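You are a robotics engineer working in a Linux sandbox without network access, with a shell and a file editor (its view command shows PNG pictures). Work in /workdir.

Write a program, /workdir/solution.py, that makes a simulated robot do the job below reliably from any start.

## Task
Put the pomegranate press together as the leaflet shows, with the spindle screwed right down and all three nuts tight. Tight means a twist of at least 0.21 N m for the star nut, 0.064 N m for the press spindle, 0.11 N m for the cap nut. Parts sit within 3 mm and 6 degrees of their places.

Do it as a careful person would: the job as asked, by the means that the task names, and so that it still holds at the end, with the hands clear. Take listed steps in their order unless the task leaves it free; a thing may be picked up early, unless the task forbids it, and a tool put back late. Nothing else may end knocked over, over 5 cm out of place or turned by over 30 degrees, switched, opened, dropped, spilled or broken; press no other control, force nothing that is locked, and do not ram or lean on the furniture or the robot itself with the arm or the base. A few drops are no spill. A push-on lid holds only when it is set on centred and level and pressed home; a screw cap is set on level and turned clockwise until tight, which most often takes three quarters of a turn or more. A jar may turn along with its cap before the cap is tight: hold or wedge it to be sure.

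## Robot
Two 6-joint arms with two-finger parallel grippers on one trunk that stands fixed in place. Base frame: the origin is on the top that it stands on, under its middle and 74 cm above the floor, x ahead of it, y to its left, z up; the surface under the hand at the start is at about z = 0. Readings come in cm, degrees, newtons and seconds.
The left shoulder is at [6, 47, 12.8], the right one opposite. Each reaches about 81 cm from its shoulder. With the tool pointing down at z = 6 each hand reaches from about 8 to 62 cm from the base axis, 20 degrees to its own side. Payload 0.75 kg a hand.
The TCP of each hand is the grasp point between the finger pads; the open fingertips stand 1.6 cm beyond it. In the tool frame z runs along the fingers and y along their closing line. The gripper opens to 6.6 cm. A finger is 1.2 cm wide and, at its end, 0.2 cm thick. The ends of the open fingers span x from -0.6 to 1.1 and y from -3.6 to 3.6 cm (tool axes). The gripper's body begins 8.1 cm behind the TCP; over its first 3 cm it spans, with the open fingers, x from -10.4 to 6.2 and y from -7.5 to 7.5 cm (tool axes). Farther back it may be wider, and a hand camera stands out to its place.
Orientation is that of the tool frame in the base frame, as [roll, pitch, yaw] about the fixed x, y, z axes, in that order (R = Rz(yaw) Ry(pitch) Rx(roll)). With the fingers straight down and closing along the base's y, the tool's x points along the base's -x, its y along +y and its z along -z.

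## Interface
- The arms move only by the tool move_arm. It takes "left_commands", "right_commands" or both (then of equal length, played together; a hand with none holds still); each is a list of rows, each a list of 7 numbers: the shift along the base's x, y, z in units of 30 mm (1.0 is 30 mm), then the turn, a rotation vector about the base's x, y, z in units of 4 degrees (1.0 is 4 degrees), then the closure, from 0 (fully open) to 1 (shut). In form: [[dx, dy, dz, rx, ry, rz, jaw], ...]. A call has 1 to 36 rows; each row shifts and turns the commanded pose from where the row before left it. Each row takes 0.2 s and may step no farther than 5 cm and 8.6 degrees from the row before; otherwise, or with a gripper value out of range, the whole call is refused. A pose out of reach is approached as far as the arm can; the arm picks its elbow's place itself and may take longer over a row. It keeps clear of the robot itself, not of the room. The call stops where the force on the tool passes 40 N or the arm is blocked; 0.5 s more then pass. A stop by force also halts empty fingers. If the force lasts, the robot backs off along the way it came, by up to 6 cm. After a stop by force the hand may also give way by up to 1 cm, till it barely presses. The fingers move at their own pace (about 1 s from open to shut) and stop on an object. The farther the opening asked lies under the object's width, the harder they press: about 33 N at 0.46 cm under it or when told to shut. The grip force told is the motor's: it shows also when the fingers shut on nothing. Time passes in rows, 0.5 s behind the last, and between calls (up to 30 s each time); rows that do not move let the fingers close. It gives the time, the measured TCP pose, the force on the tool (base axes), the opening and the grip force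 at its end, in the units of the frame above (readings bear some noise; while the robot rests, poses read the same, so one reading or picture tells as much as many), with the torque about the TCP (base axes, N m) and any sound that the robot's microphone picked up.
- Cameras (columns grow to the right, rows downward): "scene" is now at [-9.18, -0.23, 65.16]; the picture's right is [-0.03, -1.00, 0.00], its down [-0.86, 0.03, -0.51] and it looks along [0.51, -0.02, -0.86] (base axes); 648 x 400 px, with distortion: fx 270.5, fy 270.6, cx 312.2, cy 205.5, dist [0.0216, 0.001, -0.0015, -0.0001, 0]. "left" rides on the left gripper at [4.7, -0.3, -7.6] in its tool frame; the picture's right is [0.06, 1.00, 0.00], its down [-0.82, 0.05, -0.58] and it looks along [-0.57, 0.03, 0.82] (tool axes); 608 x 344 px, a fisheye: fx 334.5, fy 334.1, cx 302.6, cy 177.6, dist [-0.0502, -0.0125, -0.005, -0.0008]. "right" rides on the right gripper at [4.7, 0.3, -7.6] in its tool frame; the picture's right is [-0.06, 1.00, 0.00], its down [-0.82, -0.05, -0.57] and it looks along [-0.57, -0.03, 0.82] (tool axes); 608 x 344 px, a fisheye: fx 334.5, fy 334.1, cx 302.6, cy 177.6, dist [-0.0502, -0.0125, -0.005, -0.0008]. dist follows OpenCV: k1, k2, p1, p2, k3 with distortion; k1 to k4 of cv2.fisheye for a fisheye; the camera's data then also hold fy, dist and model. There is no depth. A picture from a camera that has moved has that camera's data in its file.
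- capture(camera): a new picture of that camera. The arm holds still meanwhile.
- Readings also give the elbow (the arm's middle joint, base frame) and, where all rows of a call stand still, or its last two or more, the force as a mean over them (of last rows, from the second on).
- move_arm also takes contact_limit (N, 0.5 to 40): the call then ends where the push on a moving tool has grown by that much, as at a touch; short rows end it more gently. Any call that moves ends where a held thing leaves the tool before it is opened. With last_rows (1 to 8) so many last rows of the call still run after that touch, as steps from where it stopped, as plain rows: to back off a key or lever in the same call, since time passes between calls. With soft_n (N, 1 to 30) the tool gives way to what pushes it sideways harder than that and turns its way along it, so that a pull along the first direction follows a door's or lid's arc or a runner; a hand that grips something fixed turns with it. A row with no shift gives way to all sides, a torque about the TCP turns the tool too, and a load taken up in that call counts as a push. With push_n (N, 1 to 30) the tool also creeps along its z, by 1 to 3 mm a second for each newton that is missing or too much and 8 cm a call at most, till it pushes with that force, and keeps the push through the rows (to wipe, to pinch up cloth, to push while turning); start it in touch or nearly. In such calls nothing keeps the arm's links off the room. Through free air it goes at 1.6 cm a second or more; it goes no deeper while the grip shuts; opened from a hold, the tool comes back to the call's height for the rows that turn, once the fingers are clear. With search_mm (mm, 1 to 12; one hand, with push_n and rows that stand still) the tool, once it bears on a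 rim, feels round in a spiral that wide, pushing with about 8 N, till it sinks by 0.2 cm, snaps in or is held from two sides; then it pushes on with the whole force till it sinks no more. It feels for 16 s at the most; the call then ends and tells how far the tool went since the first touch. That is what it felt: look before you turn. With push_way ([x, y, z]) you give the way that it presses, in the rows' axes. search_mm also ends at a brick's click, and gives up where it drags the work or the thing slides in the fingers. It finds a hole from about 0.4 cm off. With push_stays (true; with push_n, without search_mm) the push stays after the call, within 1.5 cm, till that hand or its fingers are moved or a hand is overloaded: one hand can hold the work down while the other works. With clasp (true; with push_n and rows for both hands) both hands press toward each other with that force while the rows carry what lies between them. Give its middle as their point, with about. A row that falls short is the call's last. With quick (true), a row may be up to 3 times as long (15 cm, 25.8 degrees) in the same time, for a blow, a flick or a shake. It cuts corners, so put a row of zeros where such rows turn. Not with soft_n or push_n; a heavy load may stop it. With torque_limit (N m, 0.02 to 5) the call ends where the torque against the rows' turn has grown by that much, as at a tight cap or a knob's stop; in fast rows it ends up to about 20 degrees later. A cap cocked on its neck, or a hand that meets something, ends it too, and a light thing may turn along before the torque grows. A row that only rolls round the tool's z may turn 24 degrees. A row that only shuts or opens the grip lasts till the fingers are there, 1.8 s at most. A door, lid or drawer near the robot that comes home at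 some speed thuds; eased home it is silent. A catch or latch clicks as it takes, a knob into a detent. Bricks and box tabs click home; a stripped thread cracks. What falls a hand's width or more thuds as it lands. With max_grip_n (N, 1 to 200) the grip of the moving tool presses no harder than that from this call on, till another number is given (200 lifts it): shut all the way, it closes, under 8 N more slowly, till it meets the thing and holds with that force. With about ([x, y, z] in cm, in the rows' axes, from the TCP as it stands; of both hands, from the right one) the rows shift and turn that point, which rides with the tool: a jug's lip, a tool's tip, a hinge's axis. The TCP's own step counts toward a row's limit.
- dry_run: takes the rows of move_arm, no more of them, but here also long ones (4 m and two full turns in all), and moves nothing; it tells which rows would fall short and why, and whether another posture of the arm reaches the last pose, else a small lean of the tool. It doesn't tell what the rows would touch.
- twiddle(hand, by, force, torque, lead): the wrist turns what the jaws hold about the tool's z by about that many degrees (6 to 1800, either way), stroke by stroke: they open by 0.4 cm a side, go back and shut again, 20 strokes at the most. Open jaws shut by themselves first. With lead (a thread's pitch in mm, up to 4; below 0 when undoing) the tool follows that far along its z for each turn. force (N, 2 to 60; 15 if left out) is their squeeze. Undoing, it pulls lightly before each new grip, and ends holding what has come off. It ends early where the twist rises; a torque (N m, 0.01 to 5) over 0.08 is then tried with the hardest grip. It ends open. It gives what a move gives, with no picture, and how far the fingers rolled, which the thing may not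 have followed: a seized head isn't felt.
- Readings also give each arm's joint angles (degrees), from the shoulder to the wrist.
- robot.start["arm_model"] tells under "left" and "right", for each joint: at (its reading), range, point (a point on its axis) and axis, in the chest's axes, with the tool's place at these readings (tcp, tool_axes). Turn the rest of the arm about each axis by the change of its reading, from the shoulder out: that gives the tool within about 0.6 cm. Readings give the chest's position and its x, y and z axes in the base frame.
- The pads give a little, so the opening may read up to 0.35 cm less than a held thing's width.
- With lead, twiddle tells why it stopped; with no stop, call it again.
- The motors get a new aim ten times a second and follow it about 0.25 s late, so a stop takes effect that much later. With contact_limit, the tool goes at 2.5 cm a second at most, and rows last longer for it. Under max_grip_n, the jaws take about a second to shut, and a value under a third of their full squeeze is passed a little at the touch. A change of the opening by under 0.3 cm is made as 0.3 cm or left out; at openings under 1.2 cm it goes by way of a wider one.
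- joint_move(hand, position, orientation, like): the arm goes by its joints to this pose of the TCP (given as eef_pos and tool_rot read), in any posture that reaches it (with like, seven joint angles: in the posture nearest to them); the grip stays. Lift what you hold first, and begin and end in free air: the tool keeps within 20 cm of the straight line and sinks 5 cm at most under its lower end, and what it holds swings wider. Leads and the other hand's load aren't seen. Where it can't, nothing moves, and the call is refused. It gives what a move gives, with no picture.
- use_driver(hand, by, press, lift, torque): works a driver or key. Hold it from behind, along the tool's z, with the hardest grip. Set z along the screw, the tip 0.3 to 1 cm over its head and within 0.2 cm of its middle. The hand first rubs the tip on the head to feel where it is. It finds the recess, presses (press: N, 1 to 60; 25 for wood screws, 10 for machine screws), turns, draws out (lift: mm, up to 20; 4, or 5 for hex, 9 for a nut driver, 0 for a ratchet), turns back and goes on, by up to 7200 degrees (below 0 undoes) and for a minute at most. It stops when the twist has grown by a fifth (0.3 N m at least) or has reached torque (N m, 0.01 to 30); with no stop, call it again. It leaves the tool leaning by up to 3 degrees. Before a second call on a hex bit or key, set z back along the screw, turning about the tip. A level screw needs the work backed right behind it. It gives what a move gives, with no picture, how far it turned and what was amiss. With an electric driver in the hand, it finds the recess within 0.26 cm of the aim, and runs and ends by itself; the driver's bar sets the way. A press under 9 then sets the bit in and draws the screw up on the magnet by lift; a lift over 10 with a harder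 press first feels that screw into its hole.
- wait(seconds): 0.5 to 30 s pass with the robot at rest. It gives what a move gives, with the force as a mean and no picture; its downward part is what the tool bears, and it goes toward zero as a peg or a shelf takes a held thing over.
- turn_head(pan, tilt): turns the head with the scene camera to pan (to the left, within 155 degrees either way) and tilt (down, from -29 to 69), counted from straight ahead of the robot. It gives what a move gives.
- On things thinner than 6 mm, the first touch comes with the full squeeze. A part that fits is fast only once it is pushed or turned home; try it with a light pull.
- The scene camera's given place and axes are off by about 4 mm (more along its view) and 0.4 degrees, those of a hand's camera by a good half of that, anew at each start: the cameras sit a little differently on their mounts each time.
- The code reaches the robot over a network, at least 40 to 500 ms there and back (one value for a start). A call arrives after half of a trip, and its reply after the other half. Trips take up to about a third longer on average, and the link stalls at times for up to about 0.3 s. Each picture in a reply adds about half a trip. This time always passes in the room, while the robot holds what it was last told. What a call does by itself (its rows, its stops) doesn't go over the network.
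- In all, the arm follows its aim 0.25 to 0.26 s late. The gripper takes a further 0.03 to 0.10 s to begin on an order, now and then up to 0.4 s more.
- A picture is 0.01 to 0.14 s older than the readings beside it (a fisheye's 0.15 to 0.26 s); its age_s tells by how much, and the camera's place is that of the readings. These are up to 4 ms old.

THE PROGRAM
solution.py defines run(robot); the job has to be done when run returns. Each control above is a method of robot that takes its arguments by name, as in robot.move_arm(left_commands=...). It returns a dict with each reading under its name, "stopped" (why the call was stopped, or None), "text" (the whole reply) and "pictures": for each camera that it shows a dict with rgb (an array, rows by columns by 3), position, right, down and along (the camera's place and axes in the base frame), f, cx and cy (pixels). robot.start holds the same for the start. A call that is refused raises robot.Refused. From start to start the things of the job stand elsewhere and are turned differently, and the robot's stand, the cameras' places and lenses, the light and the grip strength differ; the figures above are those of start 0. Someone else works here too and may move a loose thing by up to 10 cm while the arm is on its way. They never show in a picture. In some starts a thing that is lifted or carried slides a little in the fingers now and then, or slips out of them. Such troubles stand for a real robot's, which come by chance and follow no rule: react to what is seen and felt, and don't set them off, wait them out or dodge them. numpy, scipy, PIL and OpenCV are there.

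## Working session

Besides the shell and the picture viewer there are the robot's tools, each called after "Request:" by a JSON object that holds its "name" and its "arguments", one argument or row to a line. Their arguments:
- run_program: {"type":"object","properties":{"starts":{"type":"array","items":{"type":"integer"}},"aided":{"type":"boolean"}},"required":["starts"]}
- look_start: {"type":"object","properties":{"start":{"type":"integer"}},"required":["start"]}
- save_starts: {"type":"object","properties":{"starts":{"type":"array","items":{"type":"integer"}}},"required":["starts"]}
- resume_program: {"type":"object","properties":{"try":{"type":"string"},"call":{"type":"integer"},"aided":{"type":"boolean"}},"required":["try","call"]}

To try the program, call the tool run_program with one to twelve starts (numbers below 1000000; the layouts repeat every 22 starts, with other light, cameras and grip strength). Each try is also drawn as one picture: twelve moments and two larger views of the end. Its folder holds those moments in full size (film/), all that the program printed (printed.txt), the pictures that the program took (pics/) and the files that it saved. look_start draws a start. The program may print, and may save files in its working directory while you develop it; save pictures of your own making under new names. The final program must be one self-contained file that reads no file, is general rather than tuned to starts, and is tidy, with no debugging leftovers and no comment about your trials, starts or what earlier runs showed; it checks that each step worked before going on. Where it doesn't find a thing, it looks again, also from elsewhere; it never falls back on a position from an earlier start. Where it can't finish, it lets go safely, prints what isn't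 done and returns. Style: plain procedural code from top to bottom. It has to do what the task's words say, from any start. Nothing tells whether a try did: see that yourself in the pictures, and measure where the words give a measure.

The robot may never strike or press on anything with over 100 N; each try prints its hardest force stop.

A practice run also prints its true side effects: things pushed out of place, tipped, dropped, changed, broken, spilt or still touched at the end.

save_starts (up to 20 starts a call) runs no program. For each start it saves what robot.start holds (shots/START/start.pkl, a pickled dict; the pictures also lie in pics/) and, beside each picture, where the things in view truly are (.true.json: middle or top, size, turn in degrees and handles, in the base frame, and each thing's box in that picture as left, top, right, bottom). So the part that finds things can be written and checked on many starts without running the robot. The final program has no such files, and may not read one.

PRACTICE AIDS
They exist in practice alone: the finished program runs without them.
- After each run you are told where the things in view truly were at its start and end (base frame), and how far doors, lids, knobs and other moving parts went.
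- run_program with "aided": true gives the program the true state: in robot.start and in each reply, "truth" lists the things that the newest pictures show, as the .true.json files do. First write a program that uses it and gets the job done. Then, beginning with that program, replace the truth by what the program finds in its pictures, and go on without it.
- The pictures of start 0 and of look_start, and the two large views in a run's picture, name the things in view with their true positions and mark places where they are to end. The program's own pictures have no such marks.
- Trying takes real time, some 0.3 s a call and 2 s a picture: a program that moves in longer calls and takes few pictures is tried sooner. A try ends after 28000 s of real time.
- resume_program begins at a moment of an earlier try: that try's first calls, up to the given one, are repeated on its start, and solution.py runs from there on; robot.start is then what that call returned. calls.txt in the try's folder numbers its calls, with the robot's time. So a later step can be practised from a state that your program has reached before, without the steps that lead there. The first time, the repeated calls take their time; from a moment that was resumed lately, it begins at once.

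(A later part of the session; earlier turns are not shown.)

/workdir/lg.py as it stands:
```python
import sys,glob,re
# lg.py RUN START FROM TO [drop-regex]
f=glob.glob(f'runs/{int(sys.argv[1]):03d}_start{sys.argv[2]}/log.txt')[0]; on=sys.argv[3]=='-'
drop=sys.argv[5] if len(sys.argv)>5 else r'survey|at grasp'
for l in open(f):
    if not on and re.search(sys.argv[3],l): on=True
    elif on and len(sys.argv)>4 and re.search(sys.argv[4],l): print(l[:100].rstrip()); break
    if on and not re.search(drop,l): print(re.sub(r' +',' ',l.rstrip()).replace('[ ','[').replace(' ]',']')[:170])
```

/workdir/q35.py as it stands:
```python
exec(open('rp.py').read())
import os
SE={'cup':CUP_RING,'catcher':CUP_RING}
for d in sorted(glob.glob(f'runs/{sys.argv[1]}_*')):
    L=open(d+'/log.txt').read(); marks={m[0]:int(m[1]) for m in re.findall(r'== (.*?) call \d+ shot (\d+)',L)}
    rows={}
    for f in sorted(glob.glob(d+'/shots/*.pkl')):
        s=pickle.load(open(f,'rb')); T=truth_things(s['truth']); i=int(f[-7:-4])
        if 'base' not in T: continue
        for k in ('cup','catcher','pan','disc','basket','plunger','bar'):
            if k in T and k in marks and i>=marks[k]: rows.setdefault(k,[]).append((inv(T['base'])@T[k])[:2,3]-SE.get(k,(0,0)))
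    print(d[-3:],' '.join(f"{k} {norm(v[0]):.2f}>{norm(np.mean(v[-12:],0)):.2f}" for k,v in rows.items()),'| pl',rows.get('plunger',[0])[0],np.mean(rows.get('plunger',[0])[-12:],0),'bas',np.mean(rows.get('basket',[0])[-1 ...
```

Request:
{"name": "run_program", "arguments": {
  "starts": [428,434,422,429,432,433,435,436,437,438,439,440],
  "aided": true
}}

```text
start 428: the program ran to its end; ended at 2195 s after 986 calls; force stops 0; side effects: none; picture: runs/058_start428/film.png
truly, at the start (base frame, cm): press base middle [21.0, -9.5, 9.5], turned -67.0 degrees; juice cup middle [25.4, -40.6, 2.0], turned 153.0 degrees; seed catcher middle [19.5, -27.7, 1.0], turned 82.0 degrees; juice pan middle [43.4, 17.3, 0.8], turned -93.0 degrees; drain disc middle [21.0, 20.0, 0.6], turned 6.0 degrees; press basket middle [38.9, -2.3, 2.8], turned 124.0 degrees; press plunger middle [29.5, 12.2, 2.9], turned 54.0 degrees; spacer tube middle [46.5, -29.5, 5.3], turned -90.0 degrees; spacer tube middle [46.5, -34.5, 5.3], turned -90.0 degrees; crossbar middle [58.7, -40.0, 0.9], turned -75.0 degrees; washer middle [46.4, -45.3, 1.7], turned -90.0 degrees; hand grip middle [38.1, -28.3, 0.6], turned -166.0 degrees; star nut middle [40.0, -14.8, 0.9], turned -98.0 degrees; star nut middle [38.4, -35.8, 0.9], turned 113.0 degrees; press spindle middle [46.4, -40.0, 4.9], turned -90.0 degrees; cap nut middle [31.0, -46.9, 0.9], turned 119.0 degrees
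truly, at the end (base frame, cm): press base middle [20.8, -9.6, 9.5], turned -65.0 degrees; juice cup middle [16.3, -11.7, 3.4], turned -141.0 degrees; seed catcher middle [16.4, -11.7, 4.7], turned 88.0 degrees; juice pan middle [22.5, -8.9, 7.0], turned -65.0 degrees; drain disc middle [23.9, -8.3, 7.2], turned -15.0 degrees; press basket middle [23.9, -8.3, 9.4], turned 167.0 degrees; press plunger middle [23.9, -8.3, 10.7], turned 49.0 degrees; spacer tube middle [21.0, -2.1, 11.2], turned 3.0 degrees; spacer tube middle [26.6, -14.3, 11.2], turned 25.0 degrees; crossbar middle [23.8, -8.1, 16.7], turned -65.0 degrees; hand grip middle [23.8, -8.1, 20.4], turned -89.0 degrees; star nut middle [26.7, -14.4, 18.6], turned -138.0 degrees; star nut middle [21.0, -2.0, 18.6], turned 133.0 degrees; cap nut middle [23.8, -8.1, 21.9], turned 132.0 degrees; glazed scallop middle [27.4, 47.2, 1.4], turned 90.0 degrees; oil cruet middle [21.0, -66.0, 3.8], turned -90.0 degrees
['== cap call 985 shot 178 t=2187.0'] ['The press is put together.']

start 434: the program ran to its end; ended at 2379 s after 1049 calls; force stops 0; side effects: none; picture: runs/058_start434/film.png
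truly, at the start (base frame, cm): press base middle [32.0, -6.1, 9.5], turned -93.0 degrees; juice cup middle [17.9, -15.3, 2.0], turned 14.0 degrees; seed catcher middle [51.1, -45.8, 1.0], turned -8.0 degrees; juice pan middle [34.2, 13.1, 0.8], turned -179.0 degrees; drain disc middle [10.2, 25.2, 0.6], turned -34.0 degrees; press basket middle [17.4, 14.0, 2.8], turned 107.0 degrees; press plunger middle [34.5, 26.9, 2.9], turned 16.0 degrees; spacer tube middle [48.7, -17.5, 5.3], turned -89.0 degrees; spacer tube middle [48.8, -22.5, 5.3], turned -89.0 degrees; crossbar middle [22.7, -31.4, 0.9], turned 58.0 degrees; washer middle [49.0, -33.3, 1.7], turned -89.0 degrees; washer middle [49.0, -37.9, 1.7], turned -89.0 degrees; hand grip middle [23.5, -44.5, 0.6], turned 177.0 degrees; star nut middle [37.2, -33.6, 0.9], turned -5.0 degrees; star nut middle [36.6, -39.2, 0.9], turned -27.0 degrees; press spindle middle [53.0, -29.8, 1.3], turned -44.0 degrees
truly, at the end (base frame, cm): press base middle [30.0, -11.1, 9.5], turned -88.0 degrees; juice cup middle [25.0, -11.2, 3.4], turned -148.0 degrees; seed catcher middle [25.0, -11.2, 4.7], turned 70.0 degrees; juice pan middle [31.9, -11.1, 7.0], turned -88.0 degrees; press basket middle [33.5, -10.9, 9.4], turned -107.0 degrees; press plunger middle [33.5, -11.0, 10.7], turned 92.0 degrees; spacer tube middle [33.2, -4.1, 11.2], turned 71.0 degrees; spacer tube middle [33.7, -17.7, 11.2], turned 113.0 degrees; crossbar middle [33.5, -10.9, 16.7], turned 92.0 degrees; hand grip middle [33.5, -10.9, 20.4], turned -87.0 degrees; star nut middle [33.7, -17.7, 18.6], turned -145.0 degrees; star nut middle [33.2, -4.1, 18.6], turned 19.0 degrees; press spindle middle [33.5, -10.9, 17.9], turned 92.0 degrees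; cap nut middle [33.5, -10.9, 21.9], turned -175.0 degrees; tasting pick middle [40.3, 53.4, 4.3], turned -90.0 degrees; tasting pick middle [40.3, 48.9, 4.3], turned -90.0 degrees
['== cap call 1048 shot 192 t=2371.1'] ['Trouble: the spindle slipped out of the fingers.', 'Trouble: the spindle slipped out of the fingers.', 'The press is put together.']

start 422: the program ran to its end; ended at 2021 s after 918 calls; force stops 0; side effects: none; picture: runs/058_start422/film.png
truly, at the start (base frame, cm): press base middle [32.6, -15.2, 9.5], turned -92.0 degrees; juice cup middle [46.7, -14.3, 2.0], turned 2.0 degrees; seed catcher middle [24.6, -48.4, 1.0], turned -151.0 degrees; juice pan middle [43.1, 9.3, 0.8], turned -92.0 degrees; drain disc middle [22.9, 1.6, 0.6], turned 164.0 degrees; press basket middle [17.1, -11.4, 2.8], turned 79.0 degrees; press plunger middle [18.7, 19.1, 2.9], turned -30.0 degrees; spacer tube middle [46.5, -29.5, 5.3], turned -90.0 degrees; spacer tube middle [46.5, -34.5, 5.3], turned -90.0 degrees; crossbar middle [34.0, -39.1, 0.9], turned -95.0 degrees; washer middle [46.5, -49.9, 1.7], turned -90.0 degrees; hand grip middle [22.9, -37.0, 0.6], turned 144.0 degrees; star nut middle [39.8, -30.4, 0.9], turned 88.0 degrees; star nut middle [39.9, -36.3, 0.9], turned 97.0 degrees; press spindle middle [56.6, -45.1, 1.3], turned -55.0 degrees; cap nut middle [33.6, -51.1, 0.9], turned 158.0 degrees
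truly, at the end (base frame, cm): press base middle [32.6, -15.2, 9.5], turned -92.0 degrees; juice cup middle [27.6, -15.0, 3.4], turned 20.0 degrees; seed catcher middle [27.7, -15.0, 4.7], turned 55.0 degrees; juice pan middle [34.4, -15.2, 7.0], turned -92.0 degrees; drain disc middle [36.0, -15.2, 7.2], turned 80.0 degrees; press basket middle [36.0, -15.3, 9.4], turned -66.0 degrees; press plunger middle [36.0, -15.4, 10.7], turned -77.0 degrees; spacer tube middle [36.3, -8.5, 11.2], turned -114.0 degrees; spacer tube middle [35.7, -22.1, 11.2], turned -78.0 degrees; crossbar middle [36.0, -15.3, 16.7], turned -92.0 degrees; hand grip middle [36.0, -15.3, 20.4], turned -173.0 degrees; star nut middle [35.7, -22.1, 18.6], turned -148.0 degrees; star nut middle [36.2, -8.5, 18.6], turned -178.0 degrees; press spindle middle [36.0, -15.3, 17.9], turned -176.0 degrees; cap nut middle [36.0, -15.3, 21.9], turned 61.0 degrees; glazed scallop middle [27.4, 47.2, 1.4], turned 90.0 degrees
['== cap call 917 shot 167 t=2013.5'] ['The press is put together.']

start 429: the program ran to its end; ended at 2101 s after 965 calls; force stops 0; side effects: none; picture: runs/058_start429/film.png
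truly, at the start (base frame, cm): press base middle [32.8, -17.7, 9.5], turned -87.0 degrees; juice cup middle [29.3, -38.6, 2.0], turned -146.0 degrees; seed catcher middle [17.8, -9.3, 1.0], turned -103.0 degrees; juice pan middle [44.2, 10.2, 0.8], turned 77.0 degrees; drain disc middle [28.2, -3.7, 0.6], turned 177.0 degrees; press basket middle [29.3, 5.7, 2.8], turned 114.0 degrees; press plunger middle [30.0, 17.3, 2.9], turned -78.0 degrees; spacer tube middle [47.8, -30.2, 5.3], turned -90.0 degrees; spacer tube middle [47.8, -35.2, 5.3], turned -90.0 degrees; crossbar middle [46.5, -18.3, 0.9], turned 86.0 degrees; washer middle [47.7, -46.0, 1.7], turned -90.0 degrees; washer middle [47.7, -50.6, 1.7], turned -90.0 degrees; hand grip middle [21.1, -45.0, 0.6], turned 180.0 degrees; star nut middle [36.1, -31.3, 0.9], turned -69.0 degrees; star nut middle [36.1, -37.1, 0.9], turned 88.0 degrees; press spindle middle [65.3, -25.8, 1.3], turned 54.0 degrees
truly, at the end (base frame, cm): press base middle [32.8, -17.7, 9.5], turned -87.0 degrees; juice cup middle [27.8, -18.0, 3.4], turned -81.0 degrees; seed catcher middle [27.9, -18.0, 4.7], turned 29.0 degrees; juice pan middle [34.5, -17.7, 7.0], turned -87.0 degrees; press basket middle [36.2, -17.5, 9.4], turned -39.0 degrees; press plunger middle [36.2, -17.6, 10.7], turned -124.0 degrees; spacer tube middle [35.7, -10.8, 11.2], turned -19.0 degrees; spacer tube middle [36.5, -24.4, 11.2], turned 86.0 degrees; crossbar middle [36.2, -17.6, 16.7], turned -86.0 degrees; washer middle [36.6, -24.3, 17.6], turned -173.0 degrees; hand grip middle [36.2, -17.6, 20.4], turned -119.0 degrees; star nut middle [35.7, -10.7, 18.6], turned 156.0 degrees; star nut middle [36.6, -24.3, 18.6], turned 81.0 degrees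; cap nut middle [36.2, -17.6, 21.9], turned 158.0 degrees; glazed scallop middle [27.4, 47.2, 1.4], turned 90.0 degrees; oil cruet middle [21.0, -66.0, 3.8], turned -90.0 degrees
['== cap call 964 shot 178 t=2093.2'] ['The press is put together.']

start 432: the program ran to its end; ended at 1966 s after 911 calls; force stops 0; side effects: none; picture: runs/058_start432/film.png
truly, at the start (base frame, cm): press base middle [29.3, -16.6, 9.5], turned -95.0 degrees; juice cup middle [59.5, -45.9, 2.0], turned 108.0 degrees; seed catcher middle [16.8, -32.3, 1.0], turned 19.0 degrees; juice pan middle [41.8, 6.8, 0.8], turned 68.0 degrees; drain disc middle [14.4, -9.8, 0.6], turned -43.0 degrees; press basket middle [26.3, 2.6, 2.8], turned -103.0 degrees; press plunger middle [25.7, 17.9, 2.9], turned 34.0 degrees; spacer tube middle [46.4, -29.5, 5.3], turned -90.0 degrees; spacer tube middle [46.4, -34.5, 5.3], turned -90.0 degrees; crossbar middle [30.0, -36.2, 0.9], turned -76.0 degrees; washer middle [46.4, -45.3, 1.7], turned -90.0 degrees; hand grip middle [20.6, -46.7, 0.6], turned -101.0 degrees; star nut middle [45.7, -12.8, 0.9], turned -16.0 degrees; star nut middle [45.9, -23.8, 0.9], turned -144.0 degrees; press spindle middle [52.3, -35.4, 1.3], turned 46.0 degrees; cap nut middle [39.6, -41.2, 0.9], turned 50.0 degrees
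truly, at the end (base frame, cm): press base middle [29.3, -16.6, 9.5], turned -95.0 degrees; juice cup middle [24.3, -16.2, 3.4], turned 10.0 degrees; seed catcher middle [24.4, -16.1, 4.7], turned -71.0 degrees; juice pan middle [31.2, -16.7, 7.0], turned -95.0 degrees; drain disc middle [32.7, -16.9, 7.2], turned 144.0 degrees; press basket middle [32.7, -16.9, 9.4], turned 28.0 degrees; press plunger middle [32.8, -16.9, 10.7], turned 132.0 degrees; spacer tube middle [33.3, -10.2, 11.2], turned 99.0 degrees; spacer tube middle [32.2, -23.6, 11.2], turned 99.0 degrees; crossbar middle [32.6, -16.8, 16.7], turned -95.0 degrees; hand grip middle [32.6, -16.8, 20.4], turned 12.0 degrees; star nut middle [32.1, -23.7, 18.6], turned -126.0 degrees; star nut middle [33.3, -10.1, 18.6], turned -140.0 degrees; press spindle middle [32.6, -16.8, 17.9], turned 11.0 degrees; cap nut middle [32.6, -16.8, 21.9], turned 178.0 degrees; glazed scallop middle [27.5, 47.2, 1.4], turned 90.0 degrees
['== cap call 910 shot 173 t=1958.3'] ['The press is put together.']

start 433: the program ran to its end; ended at 2110 s after 991 calls; force stops 0; side effects: none; picture: runs/058_start433/film.png
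truly, at the start (base frame, cm): press base middle [27.9, -6.2, 9.5], turned -103.0 degrees; juice cup middle [42.6, -3.3, 2.0], turned -5.0 degrees; seed catcher middle [19.3, -25.4, 1.0], turned -88.0 degrees; juice pan middle [36.7, 18.0, 0.8], turned 66.0 degrees; drain disc middle [18.8, 18.1, 0.6], turned -51.0 degrees; press basket middle [12.0, 7.5, 2.8], turned -173.0 degrees; press plunger middle [19.3, 30.7, 2.9], turned 76.0 degrees; spacer tube middle [41.5, -24.5, 5.3], turned -90.0 degrees; spacer tube middle [41.5, -29.5, 5.3], turned -90.0 degrees; crossbar middle [52.4, -28.7, 0.9], turned -81.0 degrees; washer middle [41.5, -40.3, 1.7], turned -90.0 degrees; washer middle [41.5, -44.9, 1.7], turned -90.0 degrees; hand grip middle [23.6, -49.8, 0.6], turned -51.0 degrees; star nut middle [30.5, -28.8, 0.9], turned 112.0 degrees; star nut middle [33.0, -35.0, 0.9], turned -15.0 degrees; press spindle middle [41.5, -35.0, 4.9], turned -90.0 degrees
truly, at the end (base frame, cm): press base middle [26.0, -9.3, 9.5], turned -101.0 degrees; juice cup middle [21.1, -8.4, 3.4], turned 111.0 degrees; seed catcher middle [21.0, -8.2, 4.7], turned -6.0 degrees; juice pan middle [27.9, -9.7, 7.0], turned -101.0 degrees; press basket middle [29.4, -10.0, 9.4], turned 164.0 degrees; press plunger middle [29.4, -9.9, 10.7], turned -24.0 degrees; spacer tube middle [30.6, -3.3, 11.2], turned 72.0 degrees; spacer tube middle [28.1, -16.7, 11.2], turned -159.0 degrees; crossbar middle [29.4, -9.9, 16.7], turned -101.0 degrees; hand grip middle [29.4, -9.9, 20.4], turned 69.0 degrees; star nut middle [30.6, -3.3, 18.6], turned 100.0 degrees; star nut middle [28.1, -16.6, 18.6], turned -173.0 degrees; press spindle middle [29.4, -9.9, 17.9], turned 66.0 degrees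; cap nut middle [29.4, -9.9, 21.9], turned 28.0 degrees; tasting pick middle [40.3, 53.4, 4.3], turned -90.0 degrees; tasting pick middle [40.3, 48.9, 4.3], turned -90.0 degrees
['== cap call 990 shot 181 t=2102.5'] ['Trouble: the plunger is not where it was seen.', 'The press is put together.']

start 435: the program ran to its end; ended at 2343 s after 928 calls; force stops 0; side effects: none; picture: runs/058_start435/film.png
truly, at the start (base frame, cm): press base middle [32.1, -15.0, 9.5], turned -90.0 degrees; juice cup middle [55.1, -22.6, 2.0], turned 33.0 degrees; seed catcher middle [45.5, -18.4, 1.0], turned 102.0 degrees; juice pan middle [36.6, 8.6, 0.8], turned 53.0 degrees; drain disc middle [37.7, 29.1, 0.6], turned 152.0 degrees; press basket middle [14.1, -7.4, 2.8], turned 9.0 degrees; press plunger middle [17.8, 7.1, 2.9], turned -91.0 degrees; spacer tube middle [50.7, -30.2, 5.3], turned -96.0 degrees; spacer tube middle [50.2, -35.2, 5.3], turned -96.0 degrees; crossbar middle [34.8, -39.5, 0.9], turned -88.0 degrees; washer middle [49.0, -46.0, 1.7], turned -96.0 degrees; washer middle [48.6, -50.5, 1.7], turned -96.0 degrees; hand grip middle [22.6, -32.5, 0.6], turned -131.0 degrees; star nut middle [41.7, -31.8, 0.9], turned 79.0 degrees; star nut middle [35.7, -27.8, 0.9], turned 95.0 degrees; press spindle middle [49.6, -40.7, 4.9], turned -96.0 degrees
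truly, at the end (base frame, cm): press base middle [32.0, -15.0, 9.5], turned -90.0 degrees; juice cup middle [27.1, -15.0, 3.4], turned -45.0 degrees; seed catcher middle [27.2, -15.0, 4.7], turned 117.0 degrees; juice pan middle [33.9, -15.0, 7.0], turned -91.0 degrees; drain disc middle [35.4, -15.0, 7.2], turned -165.0 degrees; press basket middle [35.4, -15.1, 9.4], turned -141.0 degrees; press plunger middle [35.4, -15.0, 10.7], turned 86.0 degrees; spacer tube middle [35.5, -8.3, 11.2], turned -91.0 degrees; spacer tube middle [35.4, -21.9, 11.2], turned 60.0 degrees; crossbar middle [35.4, -15.1, 16.7], turned 90.0 degrees; hand grip middle [35.4, -15.1, 20.4], turned 8.0 degrees; star nut middle [35.5, -8.3, 18.6], turned 125.0 degrees; star nut middle [35.4, -21.9, 18.6], turned 179.0 degrees; press spindle middle [35.4, -15.1, 17.9], turned -167.0 degrees; cap nut middle [35.4, -15.1, 21.9], turned -177.0 degrees; glazed scallop middle [27.4, 47.2, 1.4], turned 90.0 degrees
['== cap call 927 shot 172 t=2334.6'] ['The press is put together.']

start 436: the program ran to its end; ended at 2084 s after 979 calls; force stops 0; side effects: none; picture: runs/058_start436/film.png
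truly, at the start (base frame, cm): press base middle [30.3, -7.0, 9.5], turned -83.0 degrees; juice cup middle [26.2, -24.3, 2.0], turned 99.0 degrees; seed catcher middle [8.5, -16.0, 1.0], turned -143.0 degrees; juice pan middle [45.0, 13.3, 0.8], turned 95.0 degrees; drain disc middle [30.4, 27.5, 0.6], turned 94.0 degrees; press basket middle [24.4, 8.1, 2.8], turned -83.0 degrees; press plunger middle [14.4, 16.0, 2.9], turned 140.0 degrees; spacer tube middle [46.5, -24.5, 5.3], turned -90.0 degrees; spacer tube middle [46.5, -29.5, 5.3], turned -90.0 degrees; crossbar middle [46.7, -6.1, 0.9], turned 115.0 degrees; washer middle [46.5, -44.9, 1.7], turned -90.0 degrees; hand grip middle [20.9, -45.6, 0.6], turned -127.0 degrees; star nut middle [49.5, -18.7, 0.9], turned -129.0 degrees; star nut middle [39.2, -37.9, 0.9], turned 111.0 degrees; press spindle middle [61.0, -32.8, 1.3], turned -10.0 degrees; cap nut middle [31.9, -40.5, 0.9], turned -66.0 degrees
truly, at the end (base frame, cm): press base middle [28.9, -10.1, 9.5], turned -72.0 degrees; juice cup middle [24.2, -11.6, 3.4], turned 148.0 degrees; seed catcher middle [24.3, -11.6, 4.7], turned -158.0 degrees; juice pan middle [30.7, -9.5, 7.0], turned -72.0 degrees; drain disc middle [32.2, -9.0, 7.2], turned 155.0 degrees; press basket middle [32.2, -9.0, 9.4], turned 72.0 degrees; press plunger middle [32.3, -9.0, 10.7], turned -82.0 degrees; spacer tube middle [30.0, -2.6, 11.2], turned 71.0 degrees; spacer tube middle [34.4, -15.5, 11.2], turned 108.0 degrees; crossbar middle [32.1, -9.0, 16.7], turned 108.0 degrees; hand grip middle [32.1, -9.0, 20.4], turned 18.0 degrees; star nut middle [34.3, -15.5, 18.6], turned 36.0 degrees; star nut middle [30.0, -2.5, 18.6], turned -31.0 degrees; cap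 nut middle [32.1, -9.0, 21.9], turned 17.0 degrees; glazed scallop middle [27.4, 52.2, 1.4], turned 90.0 degrees; oil cruet middle [21.0, -61.0, 3.8], turned -90.0 degrees
['== cap call 978 shot 179 t=2076.3'] ['Trouble: the cup is not where it was seen.', 'The press is put together.']

start 437: the program ran to its end; ended at 2333 s after 972 calls; force stops 0; side effects: none; picture: runs/058_start437/film.png
truly, at the start (base frame, cm): press base middle [29.3, -9.9, 9.5], turned -1.0 degrees; juice cup middle [43.1, -11.7, 2.0], turned -78.0 degrees; seed catcher middle [22.3, -28.2, 1.0], turned 72.0 degrees; juice pan middle [39.2, 16.8, 0.8], turned -86.0 degrees; drain disc middle [12.7, 15.6, 0.6], turned -31.0 degrees; press basket middle [10.9, -7.5, 2.8], turned -159.0 degrees; press plunger middle [24.4, 20.0, 2.9], turned 120.0 degrees; spacer tube middle [41.5, -24.5, 5.3], turned -90.0 degrees; spacer tube middle [41.5, -29.5, 5.3], turned -90.0 degrees; crossbar middle [29.5, -31.5, 0.9], turned -90.0 degrees; washer middle [41.5, -40.3, 1.7], turned -90.0 degrees; washer middle [41.5, -44.9, 1.7], turned -90.0 degrees; hand grip middle [12.7, -24.1, 0.6], turned -30.0 degrees; star nut middle [41.8, -18.4, 0.9], turned -174.0 degrees; star nut middle [34.3, -39.8, 0.9], turned -92.0 degrees; press spindle middle [47.6, -29.8, 1.3], turned -119.0 degrees
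truly, at the end (base frame, cm): press base middle [29.2, -9.9, 9.5], turned -1.0 degrees; juice cup middle [29.1, -15.0, 3.4], turned 56.0 degrees; seed catcher middle [29.0, -14.8, 4.7], turned 145.0 degrees; juice pan middle [29.3, -8.1, 7.0], turned -1.0 degrees; drain disc middle [29.3, -6.6, 7.2], turned -51.0 degrees; press basket middle [29.3, -6.6, 9.4], turned 50.0 degrees; press plunger middle [29.3, -6.6, 10.7], turned 118.0 degrees; spacer tube middle [22.4, -6.4, 11.2], turned 22.0 degrees; crossbar middle [29.2, -6.6, 16.7], turned -1.0 degrees; hand grip middle [29.2, -6.6, 20.4], turned 86.0 degrees; star nut middle [22.4, -6.4, 18.6], turned 70.0 degrees; star nut middle [36.0, -6.6, 18.6], turned 124.0 degrees; cap nut middle [29.2, -6.6, 21.9], turned 18.0 degrees; tasting pick middle [40.3, 53.4, 4.3], turned -90.0 degrees; tasting pick middle [40.3, 48.9, 4.3], turned -90.0 degrees; glazed scallop middle [22.4, 52.2, 1.4], turned 90.0 degrees
['== cap call 971 shot 181 t=2324.1'] ['Trouble: the plunger is not where it was seen.', 'Trouble: the spindle slipped out of the fingers.', 'The press is put together.']

start 438: the program ran to its end; ended at 2514 s after 973 calls; force stops 0; side effects: none; picture: runs/058_start438/film.png
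truly, at the start (base frame, cm): press base middle [39.1, -8.9, 9.5], turned -1.0 degrees; juice cup middle [17.7, -17.0, 2.0], turned -96.0 degrees; seed catcher middle [21.6, -42.2, 1.0], turned -157.0 degrees; juice pan middle [41.3, 19.8, 0.8], turned 63.0 degrees; drain disc middle [7.3, 16.6, 0.6], turned -9.0 degrees; press basket middle [23.4, -5.6, 2.8], turned -63.0 degrees; press plunger middle [18.5, 5.3, 2.9], turned 140.0 degrees; spacer tube middle [46.5, -24.5, 5.3], turned -90.0 degrees; spacer tube middle [46.5, -29.5, 5.3], turned -90.0 degrees; crossbar middle [14.9, -31.6, 0.9], turned -18.0 degrees; washer middle [46.5, -40.3, 1.7], turned -90.0 degrees; washer middle [46.5, -44.9, 1.7], turned -90.0 degrees; hand grip middle [32.3, -35.9, 0.6], turned 154.0 degrees; star nut middle [29.7, -23.4, 0.9], turned 85.0 degrees; star nut middle [36.2, -26.9, 0.9], turned 79.0 degrees; press spindle middle [60.0, -32.7, 1.3], turned -177.0 degrees
truly, at the end (base frame, cm): press base middle [34.4, -12.7, 9.5], turned -36.0 degrees; juice cup middle [31.5, -16.7, 3.4], turned -38.0 degrees; seed catcher middle [31.5, -16.7, 4.7], turned 1.0 degrees; juice pan middle [35.6, -11.1, 7.0], turned -36.0 degrees; drain disc middle [36.6, -9.9, 7.2], turned 88.0 degrees; press basket middle [36.6, -9.9, 9.4], turned -8.0 degrees; press plunger middle [36.6, -9.9, 10.7], turned 179.0 degrees; spacer tube middle [31.0, -5.9, 11.2], turned 152.0 degrees; spacer tube middle [42.0, -13.8, 11.2], turned 150.0 degrees; crossbar middle [36.4, -9.8, 16.7], turned 144.0 degrees; hand grip middle [36.4, -9.8, 20.4], turned 132.0 degrees; star nut middle [41.9, -13.9, 18.6], turned -22.0 degrees; star nut middle [30.9, -5.9, 18.6], turned 43.0 degrees; cap nut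 middle [36.4, -9.8, 21.9], turned 9.0 degrees; glazed scallop middle [27.4, 52.2, 1.4], turned 90.0 degrees; oil cruet middle [21.0, -61.0, 3.8], turned -90.0 degrees
['== cap call 972 shot 189 t=2505.0'] ['Trouble: the pan is not where it was seen.', 'The press is put together.']

start 439: the program ran to its end; ended at 2042 s after 942 calls; force stops 0; side effects: none; picture: runs/058_start439/film.png
truly, at the start (base frame, cm): press base middle [29.5, -15.6, 9.5], turned 174.0 degrees; juice cup middle [4.8, -28.5, 2.0], turned -121.0 degrees; seed catcher middle [48.9, -25.0, 1.0], turned 90.0 degrees; juice pan middle [34.3, 6.0, 0.8], turned -178.0 degrees; drain disc middle [25.8, 23.7, 0.6], turned -145.0 degrees; press basket middle [17.7, 0.1, 2.8], turned -67.0 degrees; press plunger middle [11.4, 16.6, 2.9], turned 91.0 degrees; spacer tube middle [41.5, -29.5, 5.3], turned -90.0 degrees; spacer tube middle [41.5, -34.5, 5.3], turned -90.0 degrees; crossbar middle [14.8, -18.8, 0.9], turned 97.0 degrees; washer middle [41.5, -45.3, 1.7], turned -90.0 degrees; washer middle [41.5, -49.9, 1.7], turned -90.0 degrees; hand grip middle [20.3, -36.8, 0.6], turned 120.0 degrees; star nut middle [33.2, -29.4, 0.9], turned 95.0 degrees; star nut middle [32.2, -39.9, 0.9], turned -88.0 degrees; press spindle middle [49.2, -46.8, 1.3], turned 93.0 degrees
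truly, at the end (base frame, cm): press base middle [29.5, -15.7, 9.5], turned 174.0 degrees; juice cup middle [30.1, -10.7, 3.4], turned 83.0 degrees; seed catcher middle [30.1, -10.8, 4.7], turned 129.0 degrees; juice pan middle [29.4, -17.5, 7.0], turned 174.0 degrees; drain disc middle [29.3, -19.0, 7.2], turned -18.0 degrees; press basket middle [29.4, -19.1, 9.4], turned -26.0 degrees; press plunger middle [29.4, -19.1, 10.7], turned 152.0 degrees; spacer tube middle [35.9, -19.7, 11.2], turned 77.0 degrees; spacer tube middle [22.5, -18.3, 11.2], turned -28.0 degrees; crossbar middle [29.3, -19.0, 16.7], turned -6.0 degrees; hand grip middle [29.2, -19.0, 20.4], turned 162.0 degrees; star nut middle [35.9, -19.8, 18.6], turned -104.0 degrees; star nut middle [22.4, -18.3, 18.6], turned -3.0 degrees; cap nut middle [29.3, -19.0, 21.9], turned 25.0 degrees; tasting pick middle [40.3, 48.4, 4.3], turned -90.0 degrees; tasting pick middle [40.3, 43.9, 4.3], turned -90.0 degrees
['== cap call 941 shot 173 t=2034.2'] ['Trouble: the disc slipped out of the fingers.', 'The press is put together.']

start 440: the program ran to its end; ended at 2135 s after 1014 calls; force stops 0; side effects: none; picture: runs/058_start440/film.png
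truly, at the start (base frame, cm): press base middle [27.1, -10.0, 9.5], turned -90.0 degrees; juice cup middle [42.8, -11.2, 2.0], turned 121.0 degrees; seed catcher middle [11.7, -17.1, 1.0], turned 45.0 degrees; juice pan middle [37.5, 13.5, 0.8], turned 110.0 degrees; drain disc middle [12.8, -6.9, 0.6], turned -10.0 degrees; press basket middle [17.8, 7.4, 2.8], turned 115.0 degrees; press plunger middle [20.3, 29.2, 2.9], turned 85.0 degrees; spacer tube middle [41.4, -24.5, 5.3], turned -90.0 degrees; spacer tube middle [41.4, -29.5, 5.3], turned -90.0 degrees; crossbar middle [44.0, -52.0, 0.9], turned -2.0 degrees; washer middle [41.4, -40.3, 1.7], turned -90.0 degrees; washer middle [41.4, -44.9, 1.7], turned -90.0 degrees; hand grip middle [21.9, -46.6, 0.6], turned -102.0 degrees; star nut middle [40.6, -18.2, 0.9], turned 133.0 degrees; star nut middle [35.2, -32.5, 0.9], turned 90.0 degrees; press spindle middle [45.8, -38.2, 1.3], turned 1.0 degrees
truly, at the end (base frame, cm): press base middle [27.0, -10.0, 9.5], turned -90.0 degrees; juice cup middle [22.0, -10.0, 3.4], turned 30.0 degrees; seed catcher middle [21.9, -10.0, 4.7], turned 111.0 degrees; juice pan middle [28.9, -10.0, 7.0], turned -90.0 degrees; press basket middle [30.4, -10.0, 9.4], turned 88.0 degrees; press plunger middle [30.4, -10.0, 10.7], turned 115.0 degrees; spacer tube middle [30.4, -3.2, 11.2], turned 67.0 degrees; spacer tube middle [30.4, -16.9, 11.2], turned 16.0 degrees; crossbar middle [30.4, -10.1, 16.7], turned 89.0 degrees; hand grip middle [30.4, -10.1, 20.4], turned -25.0 degrees; star nut middle [30.5, -3.2, 18.6], turned 156.0 degrees; star nut middle [30.4, -16.8, 18.6], turned -56.0 degrees; cap nut middle [30.4, -10.1, 21.9], turned -71.0 degrees; tasting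 pick middle [40.3, 53.4, 4.3], turned -90.0 degrees; tasting pick middle [40.3, 48.9, 4.3], turned -90.0 degrees; tasting pick middle [40.3, 44.4, 4.3], turned -90.0 degrees
['== cap call 1013 shot 178 t=2127.3'] ['The press is put together.']
```

```bash
cd /workdir; python q35.py 058; cat q64.py | head -30; python q64.py 2>&1 | tail -30
```

```text
422 cup 0.03>0.03 catcher 0.16>0.10 pan 0.04>0.07 disc 0.02>0.12 basket 0.10>0.02 plunger 0.08>0.08 bar 0.10>0.02 | pl [0.08 0.  ] [0.08 0.  ] bas [-0.02  0.  ]
428 cup 0.11>0.03 catcher 0.11>0.13 pan 0.07>0.09 disc 0.17>0.14 basket 0.08>0.14 plunger 0.04>0.14 bar 0.08>0.10 | pl [ 0.01 -0.04] [ 0.13 -0.04] bas [ 0.13 -0.04]
429 cup 0.06>0.04 catcher 0.10>0.10 pan 0.08>0.15 disc 0.11>0.10 basket 0.16>0.02 plunger 0.08>0.08 bar 0.08>0.01 | pl [0.08 0.  ] [0.08 0.  ] bas [-0.02  0.01]
432 cup 0.04>0.04 catcher 0.07>0.10 pan 0.10>0.10 disc 0.10>0.01 basket 0.10>0.01 plunger 0.11>0.11 bar 0.13>0.13 | pl [-0.01  0.11] [-0.01  0.11] bas [0.   0.01]
433 cup 0.04>0.05 catcher 0.04>0.17 pan 0.10>0.12 disc 0.05>0.08 basket 0.05>0.08 plunger 0.05>0.08 bar 0.05>0.08 | pl [0.   0.05] [-0.06  0.05] bas [0.04 0.07]
434 cup 0.11>0.07 catcher 0.03>0.07 pan 0.14>0.10 disc 0.13>0.02 basket 0.18>0.13 plunger 0.02>0.10 bar 0.08>0.13 | pl [0.02 0.  ] [0.02 0.1 ] bas [-0.08  0.1 ]
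435 cup 0.00>0.10 catcher 0.10>0.20 pan 0.13>0.08 disc 0.00>0.00 basket 0.00>0.10 plunger 0.14>0.00 bar 0.14>0.10 | pl [-0.1 -0.1] [0. 0.] bas [0.1 0. ]
436 cup 0.07>0.07 catcher 0.07>0.11 pan 0.08>0.08 disc 0.08>0.08 basket 0.15>0.08 plunger 0.17>0.17 bar 0.06>0.06 | pl [0.   0.17] [0.   0.17] bas [-0.03  0.08]
437 cup 0.01>0.10 catcher 0.10>0.15 pan 0.07>0.07 disc 0.17>0.06 basket 0.11>0.11 plunger 0.11>0.11 bar 0.12>0.12 | pl [ 0.04 -0.1 ] [ 0.04 -0.1 ] bas [ 0.04 -0.1 ]
438 cup 0.08>0.06 catcher 0.03>0.06 pan 0.09>0.18 disc 0.11>0.21 basket 0.18>0.21 plunger 0.18>0.21 bar 0.15>0.15 | pl [ 0.16 -0.08] [0.13 0.16] bas [0.13 0.16]
439 cup 0.08>0.08 catcher 0.08>0.11 pan 0.09>0.09 disc 0.16>0.18 basket 0.10>0.26 plunger 0.28>0.26 bar 0.16>0.15 | pl [-0.27  0.09] [-0.26 -0.01] bas [-0.26 -0.01]
440 cup 0.10>0.00 catcher 0.21>0.10 pan 0.13>0.08 disc 0.10>0.10 basket 0.10>0.00 plunger 0.10>0.00 bar 0.10>0.10 | pl [0.  0.1] [0. 0.] bas [0. 0.]
import glob,re,sys,collections
import numpy as np
STEPS=["cup","catcher","pan","disc","basket","plunger","tube 1","tube 2","bar","washer 1","washer 2","star 1","star 2","spindle","grip","cap","end"]
fin=collections.defaultdict(list); att=collections.defaultdict(list); held=collections.defaultdict(list); mid=[]
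for f in sorted(glob.glob('runs/03[78]_start*/log.txt')+glob.glob('runs/04[137]_start*/log.txt')+glob.glob('runs/05[57]_start*/log.txt')):
    L=open(f).read().split('\n'); cur=None; n=0
    for i,l in enumerate(L):
        if l.startswith('=='):
            name=l[3:].split(' call')[0]
            if cur: att[cur.split()[0]].append(n)
            cur=STEPS[0] if name=='ready' else STEPS[STEPS.index(name)+1]; n=0
        if cur is None: continue
        k=cur.split()[0]
        if l.startswith('  line up'):
            n+=1
            m=re.match(r'   held ([\d.]+)',L[i-1])
            if m: held[k].append(float(m[1]))
        m=re.match(r'   down (-?[\d.]+) ([\d.]+) (-?[\d.]+)',l)
        if m:
            h,r,a=map(float,m.groups())
            nxt=L[i+1]
            if h<=0 and not nxt.startswith('   down'): fin[k].append(a)
            if r>=0.22 and k in('pan','tube','bar','plunger','spindle','star'): mid.append((f[5:17],k,h,r,a))
for k in fin: print(k,'final',np.percentile(fin[k],[0,10,50,90,97,100]).round(2),len(fin[k]))
for k in att: print(k,'attempts',sorted(collections.Counter(att[k]).items()),'held',np.percentile(held[k],[0,3,10,50]).round(2))
for m in mid: print(m)
('055_start415', 'tube', 11.68, 0.22, 11.65)
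('055_start415', 'tube', 0.48, 0.22, 0.76)
('055_start417', 'plunger', 2.03, 0.22, 2.08)
('055_start502', 'bar', -0.3, 0.22, -0.01)
('055_start532', 'plunger', 2.03, 0.22, 1.91)
('055_start532', 'tube', 11.68, 0.22, 12.08)
('055_start532', 'tube', 10.98, 0.22, 11.32)
('055_start532', 'tube', 10.08, 0.22, 10.47)
('055_start532', 'tube', 8.48, 0.22, 9.02)
('055_start532', 'tube', 8.48, 0.33, 8.79)
('055_start532', 'tube', 6.88, 0.22, 7.29)
('055_start532', 'tube', 5.28, 0.22, 5.55)
('055_start532', 'tube', 2.08, 0.22, 2.3)
('055_start532', 'bar', 2.58, 0.22, 2.73)
('055_start532', 'bar', 0.98, 0.22, 1.22)
('055_start605', 'spindle', 1.2, 0.22, 1.14)
('057_start421', 'bar', 2.58, 0.22, 2.67)
('057_start421', 'spindle', 1.2, 0.22, 1.05)
('057_start428', 'plunger', 2.03, 0.22, 1.75)
('057_start428', 'plunger', -0.12, 0.22, -0.01)
('057_start430', 'tube', 6.88, 0.22, 7.14)
('057_start430', 'tube', 3.68, 0.22, 3.76)
('057_start430', 'tube', 10.98, 0.22, 11.13)
('057_start430', 'tube', 8.48, 0.22, 8.81)
('057_start430', 'tube', 6.88, 0.22, 7.12)
('057_start430', 'tube', 5.28, 0.22, 5.71)
('057_start430', 'tube', 3.68, 0.22, 3.74)
('057_start434', 'pan', -0.3, 0.22, 0.51)
('057_start434', 'pan', -0.3, 0.33, 0.53)
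('057_start434', 'pan', -0.3, 0.45, 0.47)
```

View /workdir/runs/058_start438/film.png

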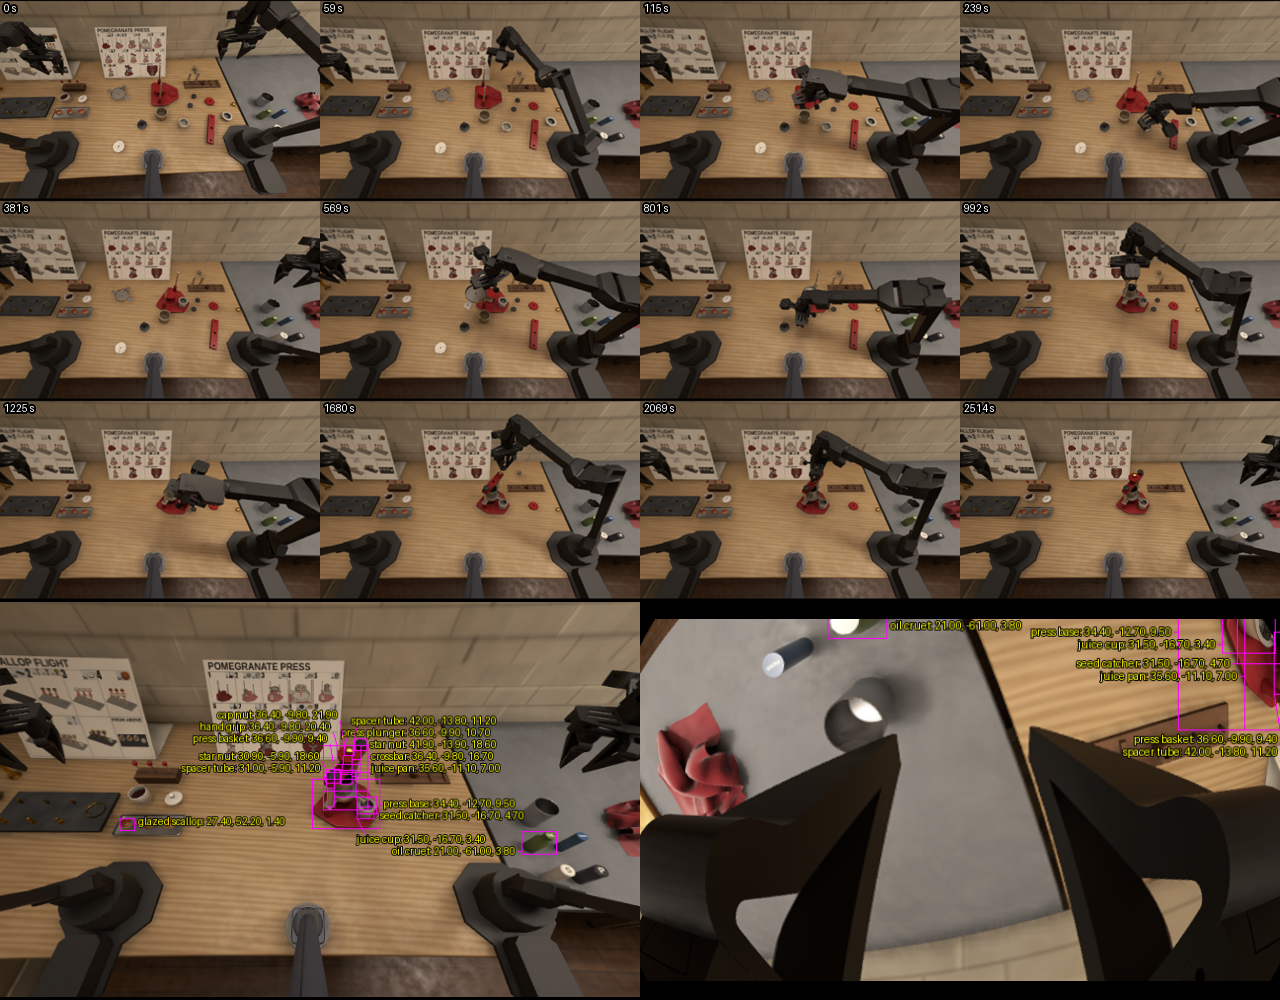

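```bash
cd /workdir; python lg.py 058 439 '== disc' '== plunger' | cut -c1-200; grep -h "plunger off" runs/058_start*/log.txt | cut -c1-120; cat q35.py
```

```text
== disc call 238 shot 62 t=536.4
 grasp 3.0
 look 0.39 0.5 [0.23 -0.13 0.01] 0
 look 0.36 0.51 [-0.04 -0.06 -0.] 0
 look 0.32 0.37 [0.01 -0.04 0.02] 0
 gap 0.31 22.9
 held 0.47 108 [-0.01 0.02 -0.1 0.35 0.04 -0.77]
 line up 0.54 [0.31 0.02 0.6 -1.21 179.96 -0.55]
 held 0.46 108 [-0. 0.01 0.02 0.08 0.03 -0.08]
 est-true (mid) [0.14 0.05 0.14] tilt 0.1 1.0 yaw
 down 0.53 0.13 0.29 [0.05 0.01] [-1.1, -1.2, 0.5]
 down -0.12 0 0.15 [0.04 -0.07] [3.9, 5.5, 1.0]
 held 0.49 6 [0. -0.01 -0.04 -0.36 0.16 0.2]
 est-true (mid) [0.1 0.08 0.07] tilt 0.2 0.0 yaw
 centred [0. -0.01 -0.17 0.16 -0.16 0.08] [-0.06 -0.04]
 seated 0.50@0.15 0.40@0.15 0.20@0.88 [0.01 -0.02] | true [-0.05 -0.09 6.65] tilt 0 yaw 159 base [29.1 -19. 174.]
== basket call 265 shot 69 t=589.5
 grasp 1.47
 look 0.43 0.75 [0.21 -0.15 -0.17] 0
 look 0.45 0.76 [-0.06 0.05 0.08] 0
 look 0.43 0.68 [0.01 -0.06 -0.05] 0
 gap 1.49 16.4
 held 0.36 20 [0.05 0. 0.19 -0.01 -0.19 -0.05]
 line up 0.53 [0.19 0. 0.34 0.07 -160.73 -0.02]
 held 0.38 20 [-0. -0. 0.01 -0.05 -0.01 -0.03]
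 est-true (mid) [0.24 -0.05 0.09] tilt 0.4 1.0 yaw
 down 3.63 0.13 3.53 [-0.01 -0.07] [-2.7, -1.7, 0.0]
 down 2.03 0 2.29 [-0.04 -0.01] [4.8, 4.6, 0.3]
 down 0.43 0 0.41 [-0.16 0.03] [-0.3, 0.0, 1.9]
 down -0.12 0 0.06 [-0.18 0.02] [-0.8, -2.2, 10.0]
 held 0.33 2 [0.03 0.01 -0.02 0.15 -0.02 0.47]
 est-true (mid) [0.19 -0.03 0.02] tilt 0.4 0.0 yaw
 centred [-0.01 0.03 -0.51 -0.16 0.33 0.02] [0.04 -0.04]
 plunger off True [-0.06 0.05] 175 | true [-0.27 0.09 7.8] tilt 0 yaw -22 base [29.1 -19. 174.]
 seated 0.46@-0.20 0.37@-0.08 0.35@0.07 [-0.07 0.04] | true [-0.27 0.09 7.8] tilt 0 yaw -22 base [29.1 -19. 174.]
== plunger call 301 shot 77 t=662.5
  plunger off True [-0.17 -0.04] 163 | true [-0.22 -0.11  7.8 ] tilt 0 yaw 15 base [ 36.  -15.3 -92. ]
  plunger off True [0.09 0.  ] 163 | true [0.08 0.   7.8 ] tilt 0 yaw 15 base [ 36.  -15.3 -92. ]
  plunger off True [ 0.05 -0.04] 163 | true [ 0.01 -0.04  7.8 ] tilt 0 yaw 114 base [ 24.1  -8.2 -67. ]
  plunger off True [ 0.14 -0.28] 163 | true [ 0.16 -0.3   7.8 ] tilt 0 yaw -36 base [ 36.2 -17.5 -87. ]
  plunger off True [0.08 0.08] 163 | true [0.08 0.   7.8 ] tilt 0 yaw -37 base [ 36.2 -17.5 -87. ]
  plunger off True [-0.02  0.07] 162 | true [-0.01  0.11  7.8 ] tilt 0 yaw -133 base [ 32.7 -16.9 -95. ]
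  plunger off True [-0.04  0.07] 163 | true [0.   0.05 7.8 ] tilt 0 yaw 76 base [  29.3   -9.9 -100. ]
  plunger off True [0.07 0.02] 163 | true [0.02 0.   7.8 ] tilt 0 yaw 180 base [ 33.5 -11.  -88. ]
  plunger off True [ 0.06 -0.12] 163 | true [ 0.  -0.2  7.8] tilt 0 yaw 177 base [ 35.5 -15.  -90. ]
  plunger off True [-0.02 -0.09] 163 | true [-0.1 -0.1  7.8] tilt 0 yaw 177 base [ 35.5 -15.  -90. ]
  plunger off True [0.03 0.09] 162 | true [0.   0.17 7.8 ] tilt 0 yaw -11 base [ 32.1  -9.  -72. ]
  plunger off True [ 0.02 -0.08] 163 | true [ 0.04 -0.1   7.8 ] tilt 0 yaw 118 base [29.4 -6.5 -1. ]
  plunger off True [ 0.05 -0.04] 164 | true [ 0.16 -0.08  7.8 ] tilt 0 yaw -146 base [ 37.   -9.4 -30. ]
  plunger off True [-0.06  0.05] 175 | true [-0.27  0.09  7.8 ] tilt 0 yaw -22 base [ 29.1 -19.  174. ]
  plunger off True [0.01 0.04] 163 | true [0.  0.1 7.8] tilt 0 yaw -155 base [ 30.4 -10.  -90. ]
exec(open('rp.py').read())
import os
SE={'cup':CUP_RING,'catcher':CUP_RING}
for d in sorted(glob.glob(f'runs/{sys.argv[1]}_*')):
    L=open(d+'/log.txt').read(); marks={m[0]:int(m[1]) for m in re.findall(r'== (.*?) call \d+ shot (\d+)',L)}
    rows={}
    for f in sorted(glob.glob(d+'/shots/*.pkl')):
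        s=pickle.load(open(f,'rb')); T=truth_things(s['truth']); i=int(f[-7:-4])
        if 'base' not in T: continue
        for k in ('cup','catcher','pan','disc','basket','plunger','bar'):
            if k in T and k in marks and i>=marks[k]: rows.setdefault(k,[]).append((inv(T['base'])@T[k])[:2,3]-SE.get(k,(0,0)))
    print(d[-3:],' '.join(f"{k} {norm(v[0]):.2f}>{norm(np.mean(v[-12:],0)):.2f}" for k,v in rows.items()),'| pl',rows.get('plunger',[0])[0],np.mean(rows.get('plunger',[0])[-12:],0),'bas',np.mean(rows.get('basket',[0])[-12:],0))
```

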